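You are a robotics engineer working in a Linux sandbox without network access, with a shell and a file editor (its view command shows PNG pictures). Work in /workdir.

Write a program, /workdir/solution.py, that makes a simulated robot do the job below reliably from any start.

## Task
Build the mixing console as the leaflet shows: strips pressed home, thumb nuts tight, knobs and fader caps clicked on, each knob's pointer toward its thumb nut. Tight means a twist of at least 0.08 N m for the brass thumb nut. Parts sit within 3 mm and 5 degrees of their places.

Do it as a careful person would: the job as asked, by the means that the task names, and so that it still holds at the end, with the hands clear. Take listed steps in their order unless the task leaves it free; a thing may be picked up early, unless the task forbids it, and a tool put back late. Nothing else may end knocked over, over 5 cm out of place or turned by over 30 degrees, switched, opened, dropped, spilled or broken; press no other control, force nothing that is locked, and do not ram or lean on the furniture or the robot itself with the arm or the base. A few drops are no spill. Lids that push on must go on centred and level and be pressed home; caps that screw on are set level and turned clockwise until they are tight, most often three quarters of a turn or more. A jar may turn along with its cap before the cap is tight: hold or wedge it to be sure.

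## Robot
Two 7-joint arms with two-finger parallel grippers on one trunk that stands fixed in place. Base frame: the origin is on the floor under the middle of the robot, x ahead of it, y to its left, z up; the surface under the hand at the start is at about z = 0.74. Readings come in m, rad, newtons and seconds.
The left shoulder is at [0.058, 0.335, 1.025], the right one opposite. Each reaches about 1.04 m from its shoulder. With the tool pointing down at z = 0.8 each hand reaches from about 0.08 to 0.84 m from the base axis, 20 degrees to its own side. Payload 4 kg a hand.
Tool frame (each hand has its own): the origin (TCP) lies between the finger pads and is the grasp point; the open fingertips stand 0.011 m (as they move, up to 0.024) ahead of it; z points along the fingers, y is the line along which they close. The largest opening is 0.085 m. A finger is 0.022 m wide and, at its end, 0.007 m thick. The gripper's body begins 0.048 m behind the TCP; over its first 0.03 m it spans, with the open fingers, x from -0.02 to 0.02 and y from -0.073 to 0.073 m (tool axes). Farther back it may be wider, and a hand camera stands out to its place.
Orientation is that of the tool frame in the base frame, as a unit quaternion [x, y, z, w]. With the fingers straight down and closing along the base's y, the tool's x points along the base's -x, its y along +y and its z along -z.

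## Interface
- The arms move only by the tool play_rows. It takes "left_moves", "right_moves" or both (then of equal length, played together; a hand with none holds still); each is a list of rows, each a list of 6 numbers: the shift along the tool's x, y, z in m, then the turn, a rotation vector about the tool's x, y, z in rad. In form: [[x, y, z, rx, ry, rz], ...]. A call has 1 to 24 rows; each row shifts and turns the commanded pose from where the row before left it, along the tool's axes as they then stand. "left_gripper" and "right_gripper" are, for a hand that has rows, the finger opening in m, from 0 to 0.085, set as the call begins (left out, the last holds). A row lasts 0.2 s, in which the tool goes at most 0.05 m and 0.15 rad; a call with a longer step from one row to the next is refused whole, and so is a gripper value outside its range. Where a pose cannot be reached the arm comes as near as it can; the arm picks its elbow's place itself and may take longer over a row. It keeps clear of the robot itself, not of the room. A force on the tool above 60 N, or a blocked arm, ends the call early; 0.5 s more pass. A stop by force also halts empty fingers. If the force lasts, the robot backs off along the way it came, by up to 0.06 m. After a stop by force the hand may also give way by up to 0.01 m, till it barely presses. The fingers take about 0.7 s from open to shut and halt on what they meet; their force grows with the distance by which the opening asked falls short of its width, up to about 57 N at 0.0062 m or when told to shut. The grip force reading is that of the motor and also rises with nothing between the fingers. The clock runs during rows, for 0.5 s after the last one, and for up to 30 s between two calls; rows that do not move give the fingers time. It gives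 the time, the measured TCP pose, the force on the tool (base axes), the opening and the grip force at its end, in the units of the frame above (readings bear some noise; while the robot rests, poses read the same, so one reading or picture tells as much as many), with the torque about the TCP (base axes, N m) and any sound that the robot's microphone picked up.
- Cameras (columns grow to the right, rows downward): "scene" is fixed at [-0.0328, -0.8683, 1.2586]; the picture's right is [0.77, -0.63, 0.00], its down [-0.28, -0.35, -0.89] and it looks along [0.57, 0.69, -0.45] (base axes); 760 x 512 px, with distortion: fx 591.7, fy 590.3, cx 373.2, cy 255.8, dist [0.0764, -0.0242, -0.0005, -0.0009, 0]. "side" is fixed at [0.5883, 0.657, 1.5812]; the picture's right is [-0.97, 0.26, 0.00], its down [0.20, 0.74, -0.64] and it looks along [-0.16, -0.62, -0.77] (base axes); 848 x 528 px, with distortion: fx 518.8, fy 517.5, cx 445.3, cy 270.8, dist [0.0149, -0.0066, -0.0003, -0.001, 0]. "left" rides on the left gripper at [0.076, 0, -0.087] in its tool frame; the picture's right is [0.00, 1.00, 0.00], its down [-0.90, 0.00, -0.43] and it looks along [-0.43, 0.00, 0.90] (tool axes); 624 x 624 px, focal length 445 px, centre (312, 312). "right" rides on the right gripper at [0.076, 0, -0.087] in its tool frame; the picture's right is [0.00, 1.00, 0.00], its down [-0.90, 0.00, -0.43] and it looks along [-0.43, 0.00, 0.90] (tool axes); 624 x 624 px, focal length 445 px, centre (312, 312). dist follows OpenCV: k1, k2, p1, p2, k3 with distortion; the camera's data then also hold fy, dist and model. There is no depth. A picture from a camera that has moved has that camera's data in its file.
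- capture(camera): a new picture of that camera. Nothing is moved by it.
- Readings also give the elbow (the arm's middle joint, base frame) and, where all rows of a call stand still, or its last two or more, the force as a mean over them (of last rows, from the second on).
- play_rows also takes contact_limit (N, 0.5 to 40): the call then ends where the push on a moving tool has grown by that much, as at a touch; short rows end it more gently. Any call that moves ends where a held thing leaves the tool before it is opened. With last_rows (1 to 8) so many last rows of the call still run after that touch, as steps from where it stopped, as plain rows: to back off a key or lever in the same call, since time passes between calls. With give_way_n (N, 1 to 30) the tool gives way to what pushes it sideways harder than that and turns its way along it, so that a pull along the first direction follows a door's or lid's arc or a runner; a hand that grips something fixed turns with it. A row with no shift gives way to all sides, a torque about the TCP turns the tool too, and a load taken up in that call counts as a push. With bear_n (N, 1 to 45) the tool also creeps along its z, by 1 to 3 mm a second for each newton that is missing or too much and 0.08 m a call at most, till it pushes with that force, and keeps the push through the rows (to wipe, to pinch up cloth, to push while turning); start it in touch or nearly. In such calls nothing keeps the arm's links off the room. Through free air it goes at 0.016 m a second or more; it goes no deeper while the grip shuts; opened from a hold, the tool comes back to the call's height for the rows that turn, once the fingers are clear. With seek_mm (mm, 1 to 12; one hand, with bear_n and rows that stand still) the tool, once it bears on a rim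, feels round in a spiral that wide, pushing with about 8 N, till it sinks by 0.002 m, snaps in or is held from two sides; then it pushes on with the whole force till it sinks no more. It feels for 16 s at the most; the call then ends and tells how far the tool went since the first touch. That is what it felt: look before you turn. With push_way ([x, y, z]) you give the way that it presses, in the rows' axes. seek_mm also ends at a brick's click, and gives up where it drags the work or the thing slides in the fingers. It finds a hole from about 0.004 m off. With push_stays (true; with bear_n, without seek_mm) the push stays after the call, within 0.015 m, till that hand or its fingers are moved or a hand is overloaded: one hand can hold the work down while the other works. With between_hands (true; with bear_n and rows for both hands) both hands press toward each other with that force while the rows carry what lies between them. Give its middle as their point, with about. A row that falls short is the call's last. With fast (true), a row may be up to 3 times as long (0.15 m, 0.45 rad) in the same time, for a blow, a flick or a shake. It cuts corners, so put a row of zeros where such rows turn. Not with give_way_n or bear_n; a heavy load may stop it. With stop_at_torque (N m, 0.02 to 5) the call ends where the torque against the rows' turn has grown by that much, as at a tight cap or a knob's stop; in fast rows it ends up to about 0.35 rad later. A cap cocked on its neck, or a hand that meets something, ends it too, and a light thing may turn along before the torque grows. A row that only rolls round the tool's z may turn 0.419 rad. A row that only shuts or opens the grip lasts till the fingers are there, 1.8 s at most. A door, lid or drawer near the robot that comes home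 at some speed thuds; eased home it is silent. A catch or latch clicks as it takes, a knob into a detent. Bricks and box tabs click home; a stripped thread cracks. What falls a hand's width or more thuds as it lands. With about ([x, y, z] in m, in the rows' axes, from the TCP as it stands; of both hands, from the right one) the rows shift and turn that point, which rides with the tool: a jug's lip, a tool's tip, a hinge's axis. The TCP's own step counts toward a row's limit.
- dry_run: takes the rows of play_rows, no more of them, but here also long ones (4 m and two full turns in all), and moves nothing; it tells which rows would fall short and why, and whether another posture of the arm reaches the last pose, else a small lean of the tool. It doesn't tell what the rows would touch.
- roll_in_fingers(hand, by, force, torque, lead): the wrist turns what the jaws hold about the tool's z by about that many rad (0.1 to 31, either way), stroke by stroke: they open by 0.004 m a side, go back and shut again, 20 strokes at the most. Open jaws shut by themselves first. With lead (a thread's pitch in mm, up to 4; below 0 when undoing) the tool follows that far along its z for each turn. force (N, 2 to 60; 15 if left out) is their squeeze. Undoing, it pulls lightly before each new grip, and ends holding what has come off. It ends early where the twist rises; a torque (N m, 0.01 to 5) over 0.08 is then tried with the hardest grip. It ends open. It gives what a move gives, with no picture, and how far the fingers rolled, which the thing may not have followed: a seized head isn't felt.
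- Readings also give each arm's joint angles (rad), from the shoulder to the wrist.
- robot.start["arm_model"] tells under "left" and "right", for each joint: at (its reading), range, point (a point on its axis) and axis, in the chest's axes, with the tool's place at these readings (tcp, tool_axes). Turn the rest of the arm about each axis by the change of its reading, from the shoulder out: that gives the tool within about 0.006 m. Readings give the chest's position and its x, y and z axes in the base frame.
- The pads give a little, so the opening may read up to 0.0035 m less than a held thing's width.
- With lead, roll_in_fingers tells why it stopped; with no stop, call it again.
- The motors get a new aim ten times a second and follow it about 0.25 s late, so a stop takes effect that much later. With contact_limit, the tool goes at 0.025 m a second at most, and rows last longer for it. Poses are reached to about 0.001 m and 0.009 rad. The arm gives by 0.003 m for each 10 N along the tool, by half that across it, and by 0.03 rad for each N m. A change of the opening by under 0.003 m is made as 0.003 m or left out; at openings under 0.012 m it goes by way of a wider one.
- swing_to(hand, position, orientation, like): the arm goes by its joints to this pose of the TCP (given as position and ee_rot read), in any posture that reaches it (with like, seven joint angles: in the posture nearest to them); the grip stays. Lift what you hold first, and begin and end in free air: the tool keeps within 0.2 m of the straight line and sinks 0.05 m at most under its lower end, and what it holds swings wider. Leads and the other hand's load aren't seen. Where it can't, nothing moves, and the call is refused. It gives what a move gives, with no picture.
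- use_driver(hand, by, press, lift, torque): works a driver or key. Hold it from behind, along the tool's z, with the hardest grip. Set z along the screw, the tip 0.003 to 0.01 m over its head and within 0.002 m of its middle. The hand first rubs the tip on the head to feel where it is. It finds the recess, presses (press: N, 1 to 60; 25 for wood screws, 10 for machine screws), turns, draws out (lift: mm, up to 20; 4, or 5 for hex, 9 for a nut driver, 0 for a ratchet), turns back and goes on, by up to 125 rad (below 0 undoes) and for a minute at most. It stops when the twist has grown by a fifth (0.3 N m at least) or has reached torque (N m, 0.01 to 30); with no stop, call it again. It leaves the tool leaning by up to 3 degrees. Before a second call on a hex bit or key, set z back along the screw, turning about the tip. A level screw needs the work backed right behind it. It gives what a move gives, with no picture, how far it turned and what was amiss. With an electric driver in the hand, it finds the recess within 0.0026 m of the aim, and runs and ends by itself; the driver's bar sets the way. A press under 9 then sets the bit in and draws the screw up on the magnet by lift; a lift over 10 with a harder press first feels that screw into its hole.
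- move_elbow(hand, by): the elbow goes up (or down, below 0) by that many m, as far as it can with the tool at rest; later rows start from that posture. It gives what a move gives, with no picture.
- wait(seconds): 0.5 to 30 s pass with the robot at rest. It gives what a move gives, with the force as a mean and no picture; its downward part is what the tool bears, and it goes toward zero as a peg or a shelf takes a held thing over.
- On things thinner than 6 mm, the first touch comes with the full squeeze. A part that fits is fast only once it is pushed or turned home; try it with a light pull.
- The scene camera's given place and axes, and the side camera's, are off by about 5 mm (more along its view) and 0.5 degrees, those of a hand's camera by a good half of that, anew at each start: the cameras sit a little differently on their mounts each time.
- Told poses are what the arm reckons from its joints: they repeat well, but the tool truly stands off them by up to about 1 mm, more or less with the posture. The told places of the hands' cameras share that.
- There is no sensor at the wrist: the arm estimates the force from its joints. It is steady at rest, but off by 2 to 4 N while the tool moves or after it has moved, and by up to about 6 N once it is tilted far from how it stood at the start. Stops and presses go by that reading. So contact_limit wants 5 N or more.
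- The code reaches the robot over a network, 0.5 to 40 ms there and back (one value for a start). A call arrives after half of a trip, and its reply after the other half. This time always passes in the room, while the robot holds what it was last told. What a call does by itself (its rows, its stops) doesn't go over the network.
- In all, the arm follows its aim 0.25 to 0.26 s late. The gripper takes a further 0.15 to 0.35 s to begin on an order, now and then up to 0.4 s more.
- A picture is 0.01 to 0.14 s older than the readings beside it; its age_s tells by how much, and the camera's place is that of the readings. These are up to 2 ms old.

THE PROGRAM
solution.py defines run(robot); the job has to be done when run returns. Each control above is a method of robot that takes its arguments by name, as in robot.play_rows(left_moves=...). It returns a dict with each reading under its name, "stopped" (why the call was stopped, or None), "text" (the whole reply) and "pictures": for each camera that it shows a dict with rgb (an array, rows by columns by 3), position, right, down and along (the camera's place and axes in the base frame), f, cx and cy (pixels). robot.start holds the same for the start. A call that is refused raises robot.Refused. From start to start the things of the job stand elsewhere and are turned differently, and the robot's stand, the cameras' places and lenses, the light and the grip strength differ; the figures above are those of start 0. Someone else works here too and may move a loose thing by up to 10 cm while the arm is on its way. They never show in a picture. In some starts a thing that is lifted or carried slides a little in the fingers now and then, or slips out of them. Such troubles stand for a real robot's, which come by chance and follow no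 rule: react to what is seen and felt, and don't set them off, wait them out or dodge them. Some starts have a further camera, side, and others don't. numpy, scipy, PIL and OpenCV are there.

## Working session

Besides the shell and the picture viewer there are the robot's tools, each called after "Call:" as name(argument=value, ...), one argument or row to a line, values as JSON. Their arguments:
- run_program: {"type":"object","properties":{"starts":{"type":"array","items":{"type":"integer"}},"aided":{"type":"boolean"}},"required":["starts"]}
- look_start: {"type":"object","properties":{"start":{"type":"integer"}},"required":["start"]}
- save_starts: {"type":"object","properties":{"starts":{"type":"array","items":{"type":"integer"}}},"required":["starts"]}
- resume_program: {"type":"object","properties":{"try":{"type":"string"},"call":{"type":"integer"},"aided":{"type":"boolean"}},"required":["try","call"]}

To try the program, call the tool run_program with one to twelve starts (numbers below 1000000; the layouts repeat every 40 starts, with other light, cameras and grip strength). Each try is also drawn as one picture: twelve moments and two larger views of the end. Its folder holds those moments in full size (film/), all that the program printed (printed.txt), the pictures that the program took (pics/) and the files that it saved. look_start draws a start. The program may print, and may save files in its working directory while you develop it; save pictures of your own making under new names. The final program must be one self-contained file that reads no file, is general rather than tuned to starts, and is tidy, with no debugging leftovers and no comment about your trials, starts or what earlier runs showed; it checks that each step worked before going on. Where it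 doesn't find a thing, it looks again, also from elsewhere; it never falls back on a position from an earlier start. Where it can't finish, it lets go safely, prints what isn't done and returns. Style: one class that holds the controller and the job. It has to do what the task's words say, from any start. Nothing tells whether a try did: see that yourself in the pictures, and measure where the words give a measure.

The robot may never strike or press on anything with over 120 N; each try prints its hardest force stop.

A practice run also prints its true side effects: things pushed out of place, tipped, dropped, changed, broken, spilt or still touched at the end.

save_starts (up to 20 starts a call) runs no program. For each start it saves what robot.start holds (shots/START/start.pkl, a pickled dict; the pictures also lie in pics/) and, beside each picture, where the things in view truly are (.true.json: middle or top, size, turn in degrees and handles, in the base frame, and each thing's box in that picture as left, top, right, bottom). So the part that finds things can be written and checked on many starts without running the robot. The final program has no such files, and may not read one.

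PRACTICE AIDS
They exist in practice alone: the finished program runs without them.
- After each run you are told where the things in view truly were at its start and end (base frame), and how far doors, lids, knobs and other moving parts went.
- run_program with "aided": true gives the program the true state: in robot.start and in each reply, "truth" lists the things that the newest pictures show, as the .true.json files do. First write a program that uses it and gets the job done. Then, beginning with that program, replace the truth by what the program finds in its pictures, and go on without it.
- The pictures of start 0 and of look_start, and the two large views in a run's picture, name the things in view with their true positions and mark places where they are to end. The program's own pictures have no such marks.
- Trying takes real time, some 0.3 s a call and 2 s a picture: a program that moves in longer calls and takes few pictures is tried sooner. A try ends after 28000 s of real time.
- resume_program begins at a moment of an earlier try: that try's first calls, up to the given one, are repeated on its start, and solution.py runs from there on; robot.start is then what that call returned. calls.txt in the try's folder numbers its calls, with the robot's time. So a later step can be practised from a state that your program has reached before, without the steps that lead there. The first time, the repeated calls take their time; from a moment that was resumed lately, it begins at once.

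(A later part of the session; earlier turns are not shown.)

```bash
cd /workdir && cat src/d_plan.py
```

```text
# Planning

SHOULDERS = {"left": np.array([0.058, 0.335, 1.025]), "right": np.array([0.058, -0.335, 1.025])}
IDLE_ELBOWS = {"left": np.array([0.31, -0.32, 1.35]), "right": np.array([0.31, 0.32, 1.35])}  # Those of the other arm.
UPPER_ARM, FOREARM, HAND_LENGTH, FULL_STRETCH = 0.421, 0.314, 0.3095, 0.726
LEAST_LEAN = 0.2  # With the upper arm nearer to upright than this, the shoulder may swing round.
DOWN = np.diag([-1.0, 1.0, -1.0])
CAMERA = np.array([0.076, 0.0, -0.087])
HOVER = 0.07
UPRIGHT, LYING, INVERTED = range(3)
RELAY_COST = 5.0  # What it costs to set a part down and pick it up once more.
PLAN_CELL, PLAN_CORNER, PLAN_SHAPE = 5 * MM, np.array([-0.1, -1.0]), (400, 300)
# How high over its seat a part is stopped when it misses its bay, stud, shaft or lever.
ENTRY = {"strip": 39.5 * MM, "nut": 10.7 * MM, "large knob": 10.4 * MM, "small knob": 10.4 * MM, "cap": 8.7 * MM}


def backed(frames, distance):
    """Tool poses drawn back along the fingers."""
    return frames @ pose(origin=(0, 0, -distance))


def posture(hand, frames):
    """The arm with its elbow up: its wrist's place, its room from the other arm, its bend, twist and roll."""
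    x, y, z = np.moveaxis(frames[..., :3, :3], -1, 0)
    wrist = frames[..., :3, 3] - HAND_LENGTH * z
    stretch, out = np.linalg.norm(wrist - SHOULDERS[hand], axis=-1), unit(wrist - SHOULDERS[hand])
    side = unit(np.cross(UP, out))
    dip = np.arccos(np.clip((stretch ** 2 + FOREARM ** 2 - UPPER_ARM ** 2) / (2 * stretch * FOREARM), -1, 1))[..., None]
    forearm = out * np.cos(dip) - np.cross(out, side) * np.sin(dip)
    hinge = unit(np.cross(forearm, z))
    upper = unit(wrist - FOREARM * forearm - SHOULDERS[hand])
    return SimpleNamespace(wrist=wrist, stretch=stretch, room=np.linalg.norm(wrist - IDLE_ELBOWS[hand], axis=-1),
                           lean=np.arcsin((np.cross(UP, upper) * side).sum(-1)),
                           bend=np.arccos(np.clip((forearm * z).sum(-1), -1, 1)),
                           twist=np.arccos(np.clip((hinge * side).sum(-1), -1, 1)),
                           roll=np.arctan2(-(hinge * x).sum(-1), -(hinge * y).sum(-1)))


def strain(hand, frames):
    """How awkward tool poses are for an arm: near 0 when easy, infinite when out of its range."""
    arm = posture(hand, frames)
    able = ((arm.stretch < FULL_STRETCH) & (arm.stretch > 0.29) & (arm.wrist[..., 0] > 0.24) & (arm.room > 0.22)
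            & (arm.bend > 0.3) & (arm.bend < 1.93) & (arm.lean > LEAST_LEAN)
            & (arm.twist < 1.7) & (np.abs(arm.roll) < 2.8))
    cost = ((arm.stretch - 0.51) / 0.21) ** 8 + (arm.roll / 2.8) ** 8 + (0.24 / arm.room) ** 8 + 0.4 * arm.twist ** 2
    return np.where(able, cost, np.inf)


def working_strain(hand, frames, height=HOVER):
    """The strain of coming to tool poses along the fingers, which should be level and have to point downward."""
    worst = np.maximum(strain(hand, frames), strain(hand, backed(frames, height)))
    return np.where(frames[..., 2, 2] < -0.3, worst + 2 * (1 + frames[..., 2, 2]) + 6 * frames[..., 2, 1] ** 2, np.inf)


def crowding(frame, opening, others):
    """How tight it is for an open hand to come to a pose along its fingers; infinite if it would touch."""
    points = np.vstack([apply(backed(frame, back), shape("hand", opening).surface) for back in (0, 0.012, 0.03, HOVER)])
    room = distance_to(points, others, 0.012) if points[:, 2].min() > TABLE_Z + MM else 0
    return 3 * (1 - room / 0.012) ** 2 + 3 * max(0, 2.5 - room / MM) if room > 0.8 * MM else np.inf


def blindness(frame, part, others):
    """The share of a part that other things hide from the camera of a hand that hovers over this pose."""
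    eye = apply(backed(frame, HOVER), CAMERA)
    points = apply(part.frame, part.shape.corners * 0.7 + part.shape.centre * 0.3)
    return np.mean(cast(eye, unit(points - eye), others)[0] < np.linalg.norm(points - eye, axis=1) - 2 * MM)


def grasp_pair(closing, along, tip, width, play, rests, cost=0.0, final=False):
    """A way to hold a part, with the camera on either side; directions and mm are in the part's frame.

    The rests tell in which postures the part can be set down so, and its underside in each.
    A final grasp is one with which it can be fitted.
    """
    origin = tip * MM - along * tip_reach(width * MM)
    return [SimpleNamespace(frame=pose(np.c_[np.cross(y, along), y, along], origin), width=width * MM, rests=rests,
                            opening=round((width + play) * MM, 3), cost=cost, final=final) for y in (closing, -closing)]


def strip_grasps():
    """A strip is held by the faces of its tab, by the tab's ends to turn it over, or lying by its body."""
    found, (x, y, _) = [], np.eye(3)
    for tilt in np.radians([0, -25, 25, -45, 45]):
        tip = np.array([0, TAB_Y + 6 * np.sin(tilt), 47 + 11 * abs(np.sin(tilt))])
        found += grasp_pair(x, rotation(x * tilt) @ -UP, tip, 6.7, 14, {UPRIGHT: -UP}, final=tilt == 0)
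    for tilt in np.radians([0, -25, 25, -45, 45, -60, 60, -72, 72, -84, 84]):
        tip = np.array([-5.5 * np.sin(tilt), TAB_Y, 46 + 11 * abs(np.sin(tilt))])
        along = rotation(y * tilt) @ -UP
        downs = enumerate((-UP, rotation(y * np.copysign(STRIP_LIE, tilt)) @ -UP))
        found += grasp_pair(y, along, tip, 24, 9, {rank: down for rank, down in downs if along @ down > 0.3}, 0.3)
    for side, place in product((-1, 1), (-47.5, 25)):
        rests = {LYING: rotation(y * side * STRIP_LIE) @ -UP}
        found += grasp_pair(UP, -side * x, np.array([-side * 2, place, PLATE_TOP / 2]), PLATE_TOP, 7, rests, 2.0)
        for tilt, skew in product(np.radians([0, -25, 25, -45, 45]), (0, 0.12, 0.24)):
            axes = rotation(y * side * skew) @ yawed(tilt)
            tip = np.array([side * (4 + 11 * abs(np.sin(tilt)) - 22 * skew), place, PLATE_TOP / 2])
            found += grasp_pair(axes @ UP, axes @ x * -side, tip, PLATE_TOP, 8 + 25 * skew, rests, 3 + 25 * skew)
    return found


def part_grasps(kind):
    """A small part is held by its sides or its ends, as deeply as its rests allow; in tight places less so."""
    found, form = [], PARTS[kind]
    tilts = np.array([11, 22, 35, 45, 55, 68, 79, 90, 101, 112, 125, 135, 145, 158, 169])
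    for angle, tilt in product(range(0, 180, 90 if kind == "cap" else 15), np.radians([0, *tilts, *-tilts, 180])):
        closing = yawed(np.radians(angle))[:, 0]
        width, depth = np.roll([form.width, 23.8 if kind == "cap" else form.width], angle // 90)
        along, side = rotation(closing * tilt) @ -UP, np.cross(UP, closing) * np.sign(tilt)
        downs = {rank: down for rank, down in enumerate((-UP, side, UP)) if along @ down > 0.55}
        for rests in [downs] + [{rank: downs[rank]} for rank in downs if len(downs) > 1]:
            tip, turning = 9 * along, len(rests) > 1
            for rank, down in rests.items():
                margin = 1.5 if turning else 5.5 if kind == "nut" and tilt == 0 else 3.8
                corner = tip @ down + 11 * np.linalg.norm(np.cross(along, down))
                tip = tip - down * max(0, corner + margin - (depth if rank == LYING else form.height) / 2)
            tip, final = tip + UP * form.height / 2, tilt == 0 and (kind == "nut" or abs(angle - 90) > 55)
            found += grasp_pair(closing, along, tip, width, 12, rests, 0.5 * turning, final)
            found += grasp_pair(closing, along, tip, width, 5, rests, 1.5 + 0.5 * turning, final)
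            steep = along @ down > 0.97
            for shallow, aside in product((0, 4), (-7, 0, 7)) if steep else ():
                edge = tip - shallow * along + aside * unit(np.cross(np.cross(down, np.cross(closing, along)), down))
                found += grasp_pair(closing, along, edge, width, 5, rests, 3.0)
                if abs(tilt) == np.pi / 2:
                    found += grasp_pair(UP, along, tip - shallow * along + aside * closing, form.height, 6, rests, 3.0)
    return found


@lru_cache(maxsize=None)
def grasps(kind):
    """All ways to hold a kind of part, each with only those rests in which the hand clears the table."""
    found, body = strip_grasps() if kind == "strip" else part_grasps(kind), shape(kind, RED).surface
    for grasp in found:
        hand = apply(grasp.frame, shape("hand", grasp.opening).surface)
        grasp.rests = {rank: down for rank, down in grasp.rests.items()
                       if (hand @ down).max() < (body @ down).max() - MM}
    return found


def fitting_options(kind, goal, others):
    """The hands and grasps with which a part can be brought into its seat, each with its cost."""
    options = []
    for grasp in grasps(kind):
        frame = goal @ grasp.frame
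        costs = [(grasp.cost + float(working_strain(hand, frame, ENTRY[kind])), hand) for hand in HANDS if grasp.final]
        if any(cost < np.inf for cost, _ in costs):
            tight = crowding(frame, round(grasp.width + 8 * MM, 3), others)
            options += [(cost + tight, hand, grasp) for cost, hand in costs if cost + tight < np.inf]
    return sorted(options, key=lambda option: option[0])


def picking_options(part, choices, others, effort, count):
    """The cheapest of some hands and grasps with which a part can be picked up where it lies."""
    frames = part.frame @ np.array([grasp.frame for _, _, grasp in choices]).reshape(-1, 4, 4)
    by_hand = {hand: working_strain(hand, frames) + effort(hand, frames) for hand in HANDS}
    costs = [cost + by_hand[hand][index] for index, (cost, hand, _) in enumerate(choices)]
    options = []
    for index in np.argsort(costs):
        if costs[index] == np.inf or len(options) == count and costs[index] > options[-1][0]:
            break
        _, hand, grasp = choices[index]
        cost = costs[index] + crowding(frames[index], grasp.opening, others)
        if cost < np.inf:
            options.append((cost + 4 * blindness(frames[index], part, others), hand, grasp))
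            options = sorted(options, key=lambda option: option[0])[:count]
    return options


def plan_cells(points):
    """The columns and rows of points in the plans of the table."""
    return np.clip((points[..., :2] - PLAN_CORNER) / PLAN_CELL, 0, np.array(PLAN_SHAPE[::-1]) - 1).astype(np.int32)


def height_plan(things):
    """A plan of the table that holds the height of each thing over its outline."""
    heights = np.zeros(PLAN_SHAPE, np.float32)
    for corners in sorted((apply(thing.frame, thing.shape.corners) for thing in things), key=lambda c: c[:, 2].max()):
        cv2.fillConvexPoly(heights, cv2.convexHull(plan_cells(corners)), corners[:, 2].max() - TABLE_Z)
    return heights


def free_rests(part, underside, bench, others):
    """Poses in which a part may be set down on the bench, and a cost for the nearness of other things."""
    on_bench = cv2.fillConvexPoly(np.zeros(PLAN_SHAPE, np.uint8), plan_cells(bench), 1)
    gaps = cv2.distanceTransform((height_plan(others) == 0).astype(np.uint8), cv2.DIST_L2, 5) * PLAN_CELL * on_bench
    places = np.argwhere(gaps[::5, ::5] > 0.025)[:, ::-1] * 5 * PLAN_CELL + PLAN_CORNER
    spins = [resting(part.kind, part.colour, yawed(yaw) @ lying_on(underside), np.zeros(2)).frame
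             for yaw in np.radians(range(0, 360, 20))]
    rests = np.array(spins)[:, None].repeat(len(places), 1)
    rests[..., :2, 3] += places
    rests = rests.reshape(-1, 4, 4)
    spine = part.shape.centre + np.outer(np.linspace(-1, 1, 7), [0, part.shape.half[1], 0])
    cells = plan_cells((rests[:, None, :3, :3] @ spine[..., None])[..., 0] + rests[:, None, :3, 3])
    gap = gaps[cells[..., 1], cells[..., 0]].min(1) - part.shape.half[0 if underside[2] < -0.9 else 2]
    return rests[gap > 0.015], 2 * np.maximum(1 - gap[gap > 0.015] / 0.06, 0)


def plan_rest(part, picks, onward, underside, bench, others):
    """The best pick and place on the bench for a part, so that it can be taken on from there."""
    rests, costs = free_rests(part, underside, bench, others)
    if not picks or not onward or len(rests) == 0:
        return None
    onward_costs = np.array([cost + working_strain(hand, rests @ grasp.frame) for cost, hand, grasp in onward])
    costs = costs + onward_costs.min(0) + 2 * np.linalg.norm(rests[:, :2, 3] - part.frame[:2, 3], axis=1)
    totals = np.array([costs + cost + working_strain(hand, rests @ grasp.frame)
                       + 0.15 * rolling(hand, part.frame @ grasp.frame, rests @ grasp.frame)
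                       for cost, hand, grasp in picks])
    for pick, rest in zip(*np.unravel_index(np.argsort(totals, axis=None)[:1200:3], totals.shape)):
        (_, hand, grasp), (_, _, regrasp) = picks[pick], onward[onward_costs[:, rest].argmin()]
        roomy = (crowding(rests[rest] @ hold.frame, hold.opening, others) < 1 for hold in (grasp, regrasp))
        if totals[pick, rest] < np.inf and all(roomy):
            return SimpleNamespace(hand=hand, grasp=grasp, rest=rests[rest])
    return None


def rolling(hand, start, goal):
    return np.abs(posture(hand, goal).roll - posture(hand, start).roll)


def plan_relay(part, rank, fittings, bench, others, effort):
    """The cost and plan of setting a part down in a posture, so that it can then be brought into a better one."""
    choices = [(grasp.cost, hand, grasp) for grasp in grasps(part.kind) for hand in HANDS if rank in grasp.rests]
    picks = picking_options(part, choices, others, effort, 8)
    for cost, _, first in picks:
        underside = first.rests[rank]
        alike = [choice for choice in picks if choice[2].rests[rank] @ underside > 0.999]
        onward = [(0, hand, grasp) for _, hand, grasp in choices if grasp.rests[rank] @ underside > 0.999
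                  and grasp.frame[:3, 2] @ grasp.rests.get(rank - 1, np.zeros(3)) > 0.45]
        plan = plan_rest(part, alike, fittings[:8] if rank == UPRIGHT else onward, underside, bench, others)
        if plan is not None:
            return cost, plan
    return np.inf, None


def plan_part(part, goal, fixed, loose, bench, effort):
    """How to take a part: straight to its seat, or else first to a better place or posture on the bench."""
    others = fixed + [other for other in loose if other is not part]
    fittings = fitting_options(part.kind, goal, fixed)
    direct = [(cost - fittings[0][0] + 0.1 * rolling(hand, part.frame @ grasp.frame, goal @ grasp.frame), hand, grasp)
              for cost, hand, grasp in fittings if part.frame[2, 2] > 0.9]
    least, best = np.inf, None
    for least, hand, grasp in picking_options(part, direct, others, effort, 1):
        best = SimpleNamespace(hand=hand, grasp=grasp, rest=None)
    for rank in (UPRIGHT, LYING, INVERTED):
        if fittings and least > (rank + 1) * RELAY_COST:
            cost, plan = plan_relay(part, rank, fittings, bench, others, effort)
            if cost + (rank + 1) * RELAY_COST < least:
                least, best = cost + (rank + 1) * RELAY_COST, plan
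    return best


def plan_drag(part, others, effort):
    """Where closed fingertips touch a part, and a shift on its level after which it could be gripped."""
    body = apply(part.frame, part.shape.surface)
    top = np.r_[middle(part)[:2], body[:, 2].max() + tip_reach(0)]
    touches = [pose(yawed(yaw) @ DOWN, top + aside * yawed(yaw)[:, axis])
               for yaw, aside, axis in product(np.radians(range(0, 360, 15)), (0, -0.005, 0.005), (0, 1))]
    grips = [(grasp.cost, hand, grasp) for grasp, hand in product(grasps(part.kind), HANDS)
             if grasp.rests and (part.frame @ grasp.frame)[2, 2] < -0.97]
    ways = []
    for heading, reach in product(np.radians(range(0, 360, 15)), np.arange(0.012, 0.09, 0.012)):
        steps = np.outer(np.arange(0, reach + MM, 0.006), yawed(heading)[:, 0])
        after = moved(part, shifted(part.frame, steps[-1]))
        drop = cast(middle(after), -UP[None], others)[0][0] - (middle(part)[2] - body[:, 2].min())
        if drop < 5 * MM and distance_to((body + steps[1:, None]).reshape(-1, 3) + MM * UP, others) > -MM:
            ways += [(cost + 40 * reach, steps) for cost, _, _ in picking_options(after, grips, others, effort, 1)]
    for _, steps in sorted(ways, key=lambda way: way[0]):
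        rooms = [max(crowding(shifted(touch, step), 0, others) for step in steps) for touch in touches]
        cost, hand, index = min((rooms[index] + 200 * np.linalg.norm(touch[:3, 3] - top) + effort(hand, touch)
                                 + working_strain(hand, touch), hand, index)
                                for index, touch in enumerate(touches) for hand in HANDS)
        if cost < np.inf:
            return SimpleNamespace(hand=hand, touch=touches[index], shift=steps[-1])
    return None


def tool_frame(numbers):
    """A tool pose from its place, its lean from upright about x and y, and its spin."""
    return pose(rotation([*numbers[3:5], 0]) @ yawed(numbers[5]) @ DOWN, numbers[:3])


def tool_numbers(frame):
    lean = unit(np.cross(-UP, frame[:3, 2])) * np.arccos(np.clip(-frame[2, 2], -1, 1))
    upright = rotation(-lean) @ frame[:3, :3] @ DOWN
    return np.r_[frame[:3, 3], lean[:2], np.arctan2(upright[1, 0], upright[0, 0])]


def aloft(hand, frame, load, floor):
    """The nearest tool pose that is in reach and keeps the load's points over the floor, a plan of heights."""
    for _ in range(2):
        points = apply(frame, load)
        frame = shifted(frame, UP * max(0, np.max(TABLE_Z + floor[tuple(plan_cells(points).T[::-1])] - points[:, 2])))
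        span = frame[:3, 3] - HAND_LENGTH * frame[:3, 2] - SHOULDERS[hand]
        flat = np.linalg.norm(span[:2])
        near, far, past_elbow = np.sqrt(np.maximum(np.array([0.28, FULL_STRETCH + 2 * MM, FOREARM]) ** 2 - (
            span[2] - np.array([0, 0, UPPER_ARM * np.cos(LEAST_LEAN)])) ** 2, 0))
        allowed = np.clip(flat, max(near, UPPER_ARM * np.sin(LEAST_LEAN) + past_elbow), far)
        frame = shifted(frame, np.r_[span[:2] * (allowed / flat - 1), 0])
    return frame


def plan_route(hand, start, goal, roll, load, floor, tall, carrying):
    """Tool poses that lead up, across and down, within the wrist's roll and clear of tall things.

    What is carried stays low and goes gently, so that it would not fall far.
    """
    ends = [aloft(hand, frame, load, floor) for frame in (start, goal)]
    (first, last), stride = (tool_numbers(frame) for frame in ends), 0.028 if carrying else 0.044
    if carrying:
        first[2] = last[2] = min(first[2], last[2])
    spin, best = wrapped(last[5] - first[5]), (1.0, None)
    detours = ([0, 0, 0], [-0.1, 0, 0], [-0.2, 0, 0.05], [-0.1, 0, 0.2])
    for detour, turn in product(detours, (spin, spin - np.sign(spin) * 2 * np.pi)):
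        last[5], aside = first[5] + turn, np.r_[detour, 0, 0, 0]
        keys, frames = [first, first + aside, last + aside, last], ends[:1]
        for a, b in zip(keys, keys[1:]):
            count = int(np.ceil(max(np.linalg.norm((b - a)[:3]) / stride, np.linalg.norm((b - a)[3:]) / 0.135)))
            frames += [aloft(hand, tool_frame(a + (b - a) * (i + 1) / count), load, floor) for i in range(count)]
        if carrying:
            heights = maximum_filter1d([frame[2, 3] for frame in frames], 3)
            frames = [aloft(hand, shifted(frame, UP * (z - frame[2, 3])), load, floor)
                      for frame, z in zip(frames, heights)]
        arm = posture(hand, np.array([start, *frames]))
        rolls = np.unwrap(arm.roll) - arm.roll[0] + roll
        room = distance_to(np.vstack([apply(frame, load) for frame in frames]), tall, 0.015)
        fault = (max(0, np.abs(rolls).max() - 3) + max(0, arm.bend.max() - 2) + max(0, 0.15 - arm.bend.min())
                 + 10 * max(0, 0.2 - arm.wrist[:, 0].min(), 0.18 - arm.room.min()) + 70 * (0.015 - room))
        best = min(best, (fault, frames + [goal]), key=lambda route: route[0])
        if fault < 1e-6:
            break
    return best[1]


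def vantage(hand, point, distance, roll, others):
    """A tool pose that points at a place with this wrist roll, and leans no more than it has to."""
    out = unit((point - SHOULDERS[hand]) * [1, 1, 0])
    for lean in sorted(np.arange(-0.4, 0.95, 0.1), key=abs):
        axes = rotation(np.cross(out, UP) * lean) @ yawed(np.arctan2(out[1], out[0]) + np.pi - roll) @ DOWN
        frame = backed(pose(axes, point), distance)
        if strain(hand, frame) < 1 and distance_to(apply(frame, shape("hand", 0.085).surface), others) >= 0.03:
            return frame
    return None


def worst_stretch(console_frames):
    """For poses of the console: how far the nearer arm has to stretch for the farthest seat."""
    tools = np.array([backed(seat_of(kind, bay) @ grasps(kind)[0].frame, ENTRY[kind]) for kind, bay in SEATS])
    return np.min([posture(hand, console_frames[..., None, :, :] @ tools).stretch for hand in HANDS], axis=0).max(-1)


def plan_console(console, home, others):
    """A pose for the console, close to its home, in which the arms reach all its seats."""
    shifts = [(x, y, 0) for x, y in product(np.arange(-0.045, 0.046, 0.005), repeat=2) if np.hypot(x, y) <= 0.0451]
    motions = list(product(shifts, np.radians(np.arange(-18, 19, 3))))
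    frames = np.array([pose(yawed(turn) @ home[:3, :3], home[:3, 3] + shift) for shift, turn in motions])
    costs = np.array([10 * np.linalg.norm(shift) + 8 * abs(turn) for shift, turn in motions])
    costs += 400 * np.maximum(worst_stretch(frames) - 0.708, 0)
    points = np.vstack([apply(other.frame, other.shape.surface[::2]) for other in others])
    best = np.argsort(costs)[:150]
    crowded = [200 * (0.012 - distance_to(points, [moved(console, frames[index])], 0.012)) for index in best]
    return frames[best[np.argmin(costs[best] + crowded)]]
```

```bash
cd /workdir && sed -n 1,360p src/e_job.py
```

```text
# The job

# Left-hand poses (x, y, z, forward lean, spin) from which its camera covers its half of the bench.
SURVEY = ((0.60, 0.14, 1.12, 0.12, 0.0), (0.63, 0.35, 1.12, 0.12, 0.45), (0.44, 0.34, 1.15, -0.15, 0.6))
SEARCH_SPOTS = [(x, y) for row, y in enumerate((0.5, 0.17, -0.17, -0.5)) for x in (0.35, 0.6, 0.85)[::(-1) ** row]]
ELBOW_UP = [0.0, 0.5, 0.0, 1.5, 0.0, 1.2, 2.2]
GRIPPED_PUSH, FULL_PUSH = 27.0, 47.0  # N; under more than the first, a small part slides between the fingers.
PUSH_GIVE = 0.65 * MM  # The most that the arm gives for each newton.
NUT_TORQUE = 0.16  # N m, twice what counts as tight.
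POINTER_SLACK = 0.05  # rad
OVERREACH = 3.5 * MM  # A grasp that turns a small part over is shallow, so the hand aims a little past it.


def name_of(kind, bay):
    return f"thumb nut of the {COLOURS[bay]} strip" if kind == "nut" else f"{COLOURS[bay]} {kind}"


def family(kind, colour):
    """What a part has in common with those that it may be mistaken for."""
    return hue(kind, colour), kind == "strip"


def without(things, thing):
    return [other for other in things if other is not thing]


def is_near(frame, other, distance, angle):
    change = inverse(frame) @ other
    return np.linalg.norm(change[:3, 3]) < distance and np.linalg.norm(rotation_vector(change[:3, :3])) < angle


class ConsoleBuilder:
    """Drives the two arms, one at a time, and keeps a map of where every thing is."""

    def __init__(self, robot):
        self.robot, self.state = robot, robot.start
        self.hand = None
        self.snaps = 0  # How many more snaps than pops were heard since a part was brought to its seat.
        self.popped = False  # Whether a fit was heard to come loose.
        self.mounts, self.tones = {hand: np.eye(4) for hand in HANDS}, {}
        self.console = self.leaflet = self.bench = self.held = None
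        self.loose, self.fitted = [], {}
        self.lead = None  # Where a part was last lost from the map.
        self.blanks = []  # Places where a close look showed nothing.
        self.misgrips = []  # Tool poses at which a grip failed.

    # Moving

    def call(self, control, **arguments):
        self.state = getattr(self.robot, control)(**arguments)
        heard = "".join(line for line in self.state["text"].splitlines() if line.startswith("heard"))
        self.snaps += heard.count("snap") - heard.count("pop")
        self.popped |= "pop" in heard
        return self.state

    def tool(self):
        axes = Rotation.from_quat(self.state[self.hand + "_ee_rot"]).as_matrix()
        return pose(axes, self.state[self.hand + "_position"])

    def roll(self, hand):
        return self.state[hand + "_joint angles"][6] * (1 if hand == "left" else -1)

    def opening(self):
        return round(max(self.state[self.hand + "_width"], 0), 3)

    def force(self):
        return np.array(self.state[self.hand + "_wrist_force"])

    def play(self, rows, opening=None, **options):
        """Plays rows on the working hand, in as many calls as they need; False if it was stopped."""
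        if opening is not None:
            options[self.hand + "_gripper"] = float(opening)
        for first in range(0, len(rows), 24):
            options[self.hand + "_moves"] = np.array(rows[first:first + 24], float).tolist()
            stopped = self.call("play_rows", **options)["stopped"]
            self.check_hold()
            if stopped:
                return False
        return True

    def check_hold(self):
        """Raises if the held part has left the fingers or turned over between them."""
        gone = "left the tool" in self.state["text"] or self.opening() < 3 * MM
        if self.held and (gone or abs(self.opening() - self.held.width) > 3 * MM):
            kind, self.held.width = self.held.kind, self.opening()
            if gone:
                self.held = None
                self.lose_track(self.tool()[:3, 3])
            raise RuntimeError(f"the {kind} has slipped")

    def glide(self, frames, opening=None, stride=0.048, **options):
        """Moves the tool straight from pose to pose; False if it was stopped."""
        rows, here = [], self.tool()
        for frame in frames:
            shift, turn = frame[:3, 3] - here[:3, 3], rotation_vector(here[:3, :3].T @ frame[:3, :3])
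            count = int(max(np.linalg.norm(shift) / stride, np.linalg.norm(turn) / 0.148)) + 1
            rows += [np.r_[shift @ here[:3, :3] @ rotation(turn * i / count), turn] / count for i in range(count)]
            here = frame
        return self.play(rows, opening, **options)

    def nudge(self, shift):
        """Shifts the tool's aim, which a blocked tool turns into a push."""
        return self.play([np.r_[shift @ self.tool()[:3, :3], 0, 0, 0]])

    def settle(self, frame):
        """Brings the tool to a pose nearby, as exactly as it will go across the fingers."""
        for _ in range(3):
            self.glide([frame])
            frame = backed(frame, (inverse(self.tool()) @ frame)[2, 3])
            if is_near(self.tool(), frame, 0.3 * MM, 0.005):
                break

    def feel(self, frame, limit=6.0, stride=0.004):
        """Moves slowly to a pose; False if the tool met something on the way."""
        return self.glide([frame], stride=stride, contact_limit=limit)

    def grip(self, opening):
        self.play([np.zeros(6)], opening)

    def load(self, opening=0):
        """Points on the hand and on what it holds, in the tool's frame."""
        points = shape("hand", max(self.opening(), opening)).surface
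        return np.vstack([points, apply(self.held.frame, self.held.shape.surface)]) if self.held else points

    def floor(self):
        """A plan of the heights over the table that the hand and its load have to keep."""
        heights = height_plan(self.assembly() + self.loose if self.console else [])
        return np.maximum(cv2.dilate(heights, np.ones((9, 9), np.uint8)) + 0.009, 0.026 if self.held else 0.095)

    def travel(self, goal, opening=None):
        """Takes the tool to a pose by a route over all things, and checks that it got there."""
        for attempt in range(2):
            if attempt or self.state[self.hand + "_joint angles"][1] < 0:
                self.straighten()
            route = plan_route(self.hand, self.tool(), goal, self.roll(self.hand), self.load(opening or 0),
                               self.floor(), [self.leaflet] if self.leaflet else [], self.held is not None)
            if route and not self.glide(route, opening, 0.034 if self.held else 0.048):
                raise RuntimeError("the hand met something on its way")
            if is_near(self.tool(), goal, 5 * MM, 0.04):
                return
        raise RuntimeError("the hand did not get to where it was sent")

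    def straighten(self):
        """Brings the arm into the posture that the plans assume, high over the bench."""
        side = np.sign(SHOULDERS[self.hand][1])
        frame = tool_frame([0.56, side * 0.3, 1.1, 0, 0, side * 0.9])
        self.glide([shifted(self.tool(), np.clip(frame[2, 3] - self.tool()[2, 3], 0, 0.15) * UP)])
        self.call("swing_to", hand=self.hand, position=frame[:3, 3].tolist(), like=ELBOW_UP,
                  orientation=Rotation.from_matrix(frame[:3, :3]).as_quat().tolist())

    def park(self):
        """Takes the working hand out to its own side."""
        place = np.array([0.47, np.sign(SHOULDERS[self.hand][1]) * 0.6, 0.98])
        self.travel(vantage(self.hand, place, 0, np.clip(self.roll(self.hand), -1.5, 1.5), []))

    def use(self, hand):
        if self.hand not in (None, hand):
            self.park()
        self.hand = hand

    def effort(self, hand, frames):
        """A cost for getting a hand to poses, and for gripping where that has failed before."""
        repeats = sum(np.abs((frames - failed) * [1, 1, 1, 25]).max((-1, -2)) < 0.3 for failed in self.misgrips)
        return 0.8 * (hand != self.hand) + 0.1 * np.abs(posture(hand, frames).roll - self.roll(hand)) + 4 * repeats

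    # Looking

    def assembly(self):
        return [self.console] + [moved(part, self.console.frame @ part.frame) for part in self.fitted.values()]

    def fixed(self):
        return self.assembly() + ([self.leaflet] if self.leaflet else [])

    def large_things(self):
        return self.fixed() + [part for part in self.loose if part.kind == "strip"]

    def picture(self):
        picture = self.robot.capture(camera=self.hand)["pictures"][self.hand]
        return picture, make_thing("hand", self.opening(), self.tool())

    def look(self):
        picture, hand = self.picture()
        return make_view(picture, self.mounts[self.hand], self.tones[self.hand], hand)

    def look_at(self, point, distance, roll):
        """A view of a place by whichever hand has the easier way there, or None."""
        frames = {hand: vantage(hand, point, distance, roll, self.large_things())
                  for hand in ([self.hand] if self.held else HANDS)}
        hands = [hand for hand in frames if frames[hand] is not None]
        if not hands:
            return None
        self.use(min(hands, key=lambda hand: self.effort(hand, frames[hand]) + 8 * frames[hand][2, 2]))
        self.travel(frames[self.hand], None if self.held else 0.085)
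        return self.look()

    def rolls(self):
        """Wrist rolls for views from three sides, the nearest first."""
        return np.array([2.1, 0, -2.1]) * np.copysign(1, self.roll(self.hand))

    def sweep(self, hand, poses, ahead):
        """Views of the bench from one hand; they also give the table's tone in its camera."""
        self.hand, side = hand, np.sign(SHOULDERS[hand][1])
        shots = [self.picture()]
        for x, y, z, lean, spin in poses:
            self.travel(tool_frame([x + ahead, side * y, z, 0, -lean, side * spin]), 0.085)
            shots.append(self.picture())
        self.tones[hand] = table_tone([picture for picture, _ in shots])
        return [make_view(picture, self.mounts[hand], self.tones[hand], fingers) for picture, fingers in shots]

    def calibrate(self, hand, views):
        """Finds how the hand's camera really sits, from views of the console at three wrist rolls."""
        self.use(hand)
        views = list(views)
        for distance in (0.17, 0.22):
            for roll in self.rolls():
                frame = vantage(hand, middle(self.console) + 0.02 * UP, distance, roll, self.fixed())
                if frame is not None:
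                    self.travel(frame)
                    views.append(self.look())
            fit = fit_edges(views, [self.console], [], [0.006, 0.006, 0, 0, 0, 0.02], (16, 9, 5, 3),
                            mount_slack=[0.005] * 3 + [0.01] * 3)
            if fit.share > 0.45:
                self.console, self.mounts[hand] = moved(self.console, fit.frame), self.mounts[hand] @ fit.mount
                return [moved(view, view.frame @ fit.mount) for view in views]
        raise RuntimeError(f"the {hand} camera's views of the console do not agree")

    def survey(self):
        """Finds the console and the leaflet, calibrates the cameras and maps the parts."""
        for ahead in (0, -0.06):
            views = {"right": self.sweep("right", SURVEY, ahead), "left": self.sweep("left", SURVEY[::-1], ahead)}
            self.console = find_console(views["left"] + views["right"])
            if self.console:
                break
            self.park()
        else:
            raise RuntimeError("the console is not in sight")
        self.leaflet = find_leaflet(views["left"] + views["right"], [self.console])
        self.hand = "right"
        self.take_in(self.calibrate("left", views["left"]) + self.calibrate("right", views["right"]))
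        self.search(SEATS, rolls=(0,))
        corners = np.vstack([apply(thing.frame, thing.shape.corners) for thing in [self.console, *self.loose]])
        self.bench = cv2.convexHull(corners[:, :2].astype(np.float32))[:, 0].astype(float)

    def wanted(self, colour):
        """The kinds of small part that show in a colour and are still to be fitted."""
        return [kind for kind in PARTS
                if any(hue(kind, bay) == colour and (kind, bay) not in self.fitted for bay in COLOURS)]

    def candidates(self, kind, bay):
        """The parts in the map that would do for a seat: those on the console first, then the nearest."""
        parts = [part for part in self.loose if part.sure and part.kind == kind and part.colour in (bay, None)]
        return sorted(parts, key=lambda part: np.linalg.norm(middle(part) - self.tool()[:3, 3]) - 100 * clearance(part))

    def surplus(self, kind, bay):
        """How many more parts of a sort the map holds than are still needed."""
        bays = COLOURS if kind == "nut" else [bay]
        return len(self.candidates(kind, bay)) - sum((kind, other) not in self.fitted for other in bays)

    def lose_track(self, place):
        self.lead, self.blanks = place, []

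    def take_in(self, views):
        """Brings the map up to date: forgets parts that are gone, and adds or corrects those in view."""
        for view in views:
            self.loose = [part for part in self.loose if not is_gone(view, part, self.fixed() + self.loose)]
        for colour in set(COLOURS) - {thing.colour for thing in self.large_things() if thing.kind == "strip"}:
            strip = find_strip(views, colour, self.large_things())
            self.loose += [strip] if strip else []
        for view in views:
            for blob in part_blobs(view, self.large_things()):
                old = [part for part in self.loose if family(part.kind, part.colour) == (blob.colour, False)
                       and np.linalg.norm((middle(part) - blob.place)[:2]) < 0.015]
                fresh = all(np.linalg.norm(blank - blob.place) > 0.015 for blank in self.blanks)
                clearer = all(part.doubt > 0.05 + range_doubt(view, blob.place) for part in old)
                if self.wanted(blob.colour) and fresh and clearer:
                    new = identify(view, blob, self.wanted(blob.colour), self.large_things())
                    if all(new.doubt < part.doubt for part in old):
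                        self.loose = reduce(without, old, self.loose) + [new]

    def inspect(self, part):
        """Looks closely at a doubtful part from three sides, and corrects the map."""
        place, colour, is_strip = handle(part), *family(part.kind, part.colour)
        rolls = [*self.rolls(), *self.rolls()[::-2] / 2]
        looks = (self.look_at(place, distance + 0.06 * is_strip, roll) for distance in (0.1, 0.18) for roll in rolls)
        views = list(islice(filter(None, looks), 3))
        self.loose = without(self.loose, part)
        others, seen = self.fixed() + [other for other in self.loose if other.sure], None
        if views and is_strip:
            seen = inspect_strip(views, colour, place, others)
        elif views and self.wanted(colour):
            seen = inspect_part(views, colour, self.wanted(colour), place, others)
        if seen is None:
            self.blanks.append(place)
            return
        seen.sure, seen.doubt = True, 0
        self.loose = [other for other in self.loose if np.linalg.norm(handle(other) - handle(seen)) > 0.012] + [seen]

    def clear_doubts(self, seats):
        """Inspects what may be mistaken in the map while parts for these seats are lacking; False if some still are."""
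        while True:
            lacking = {family(*seat) for seat in seats if self.surplus(*seat) < 0}
            suspects = [part for part in self.loose if family(part.kind, part.colour) in lacking
                        and (not part.sure or part.doubt > 0 and self.surplus(part.kind, part.colour) > 0)]
            if not suspects:
                return not lacking
            self.inspect(min(suspects, key=lambda part: (part.sure, np.linalg.norm(middle(part) - self.tool()[:3, 3]))))

    def search(self, seats, rolls=(0, 2.1, -2.1)):
        """Looks for lacking parts: round the place where one was lost, then over the whole bench from other sides."""
        looks = list(product(rolls, SEARCH_SPOTS))
        if self.lead is not None:
            near = sorted(SEARCH_SPOTS, key=lambda spot: np.linalg.norm(spot - self.lead[:2]))[:3]
            looks = [*product(self.rolls(), [self.lead[:2]]), *product(rolls, near), *looks]
        for roll, spot in looks:
            if self.clear_doubts(seats):
                return
            view = self.look_at(np.r_[spot, TABLE_Z], 0.26, roll)
            if view is not None:
                self.take_in([view])
        self.clear_doubts(seats)

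    def locate_console(self, view):
        """Measures the console's pose anew; False if the view does not show it where it was."""
        others = self.loose + ([moved(self.held, view.hand.frame @ self.held.frame)] if self.held else [])
        fit = fit_edges([view], self.assembly(), others, [0.003, 0.003, 0.001, 0, 0, 0.01], (12, 6, 3))
        if fit.count < 80 or fit.share < 0.42:
            return False
        self.console = moved(self.console, fit.frame)
        return True

    def recover_console(self):
        """Looks at the console from afar, in case it has moved."""
        for roll in self.rolls():
            view = self.look_at(middle(self.console), 0.28, roll)
            found, mapped = view and find_console([view]), self.console
            if found:
                found = moved(found, shifted(found.frame, UP * (TABLE_Z - found.frame[2, 3])))
                self.console = mapped if is_near(found.frame, mapped.frame, 5 * MM, 0.04) else found
                if self.locate_console(view):
                    return self.take_in([] if self.held else [view])
                self.console = mapped
        raise RuntimeError("the console is not where it was")

    def examine(self, part):
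        """Measures a loose part from where the hand is; None if it does not lie as the map has it."""
        view, others = self.look(), self.fixed() + without(self.loose, part)
        if part.kind == "strip":
            seen = examine_strip(view, part, others)
        else:
            seen = examine_part(view, part, self.wanted(hue(part.kind, part.colour)), others)
        if seen is None:
            part.sure, part.doubt = False, 0
            self.lose_track(handle(part))
        else:
            seen.doubt = 0
            self.loose = without(self.loose, part) + [seen]
        self.take_in([view])
        return seen
```

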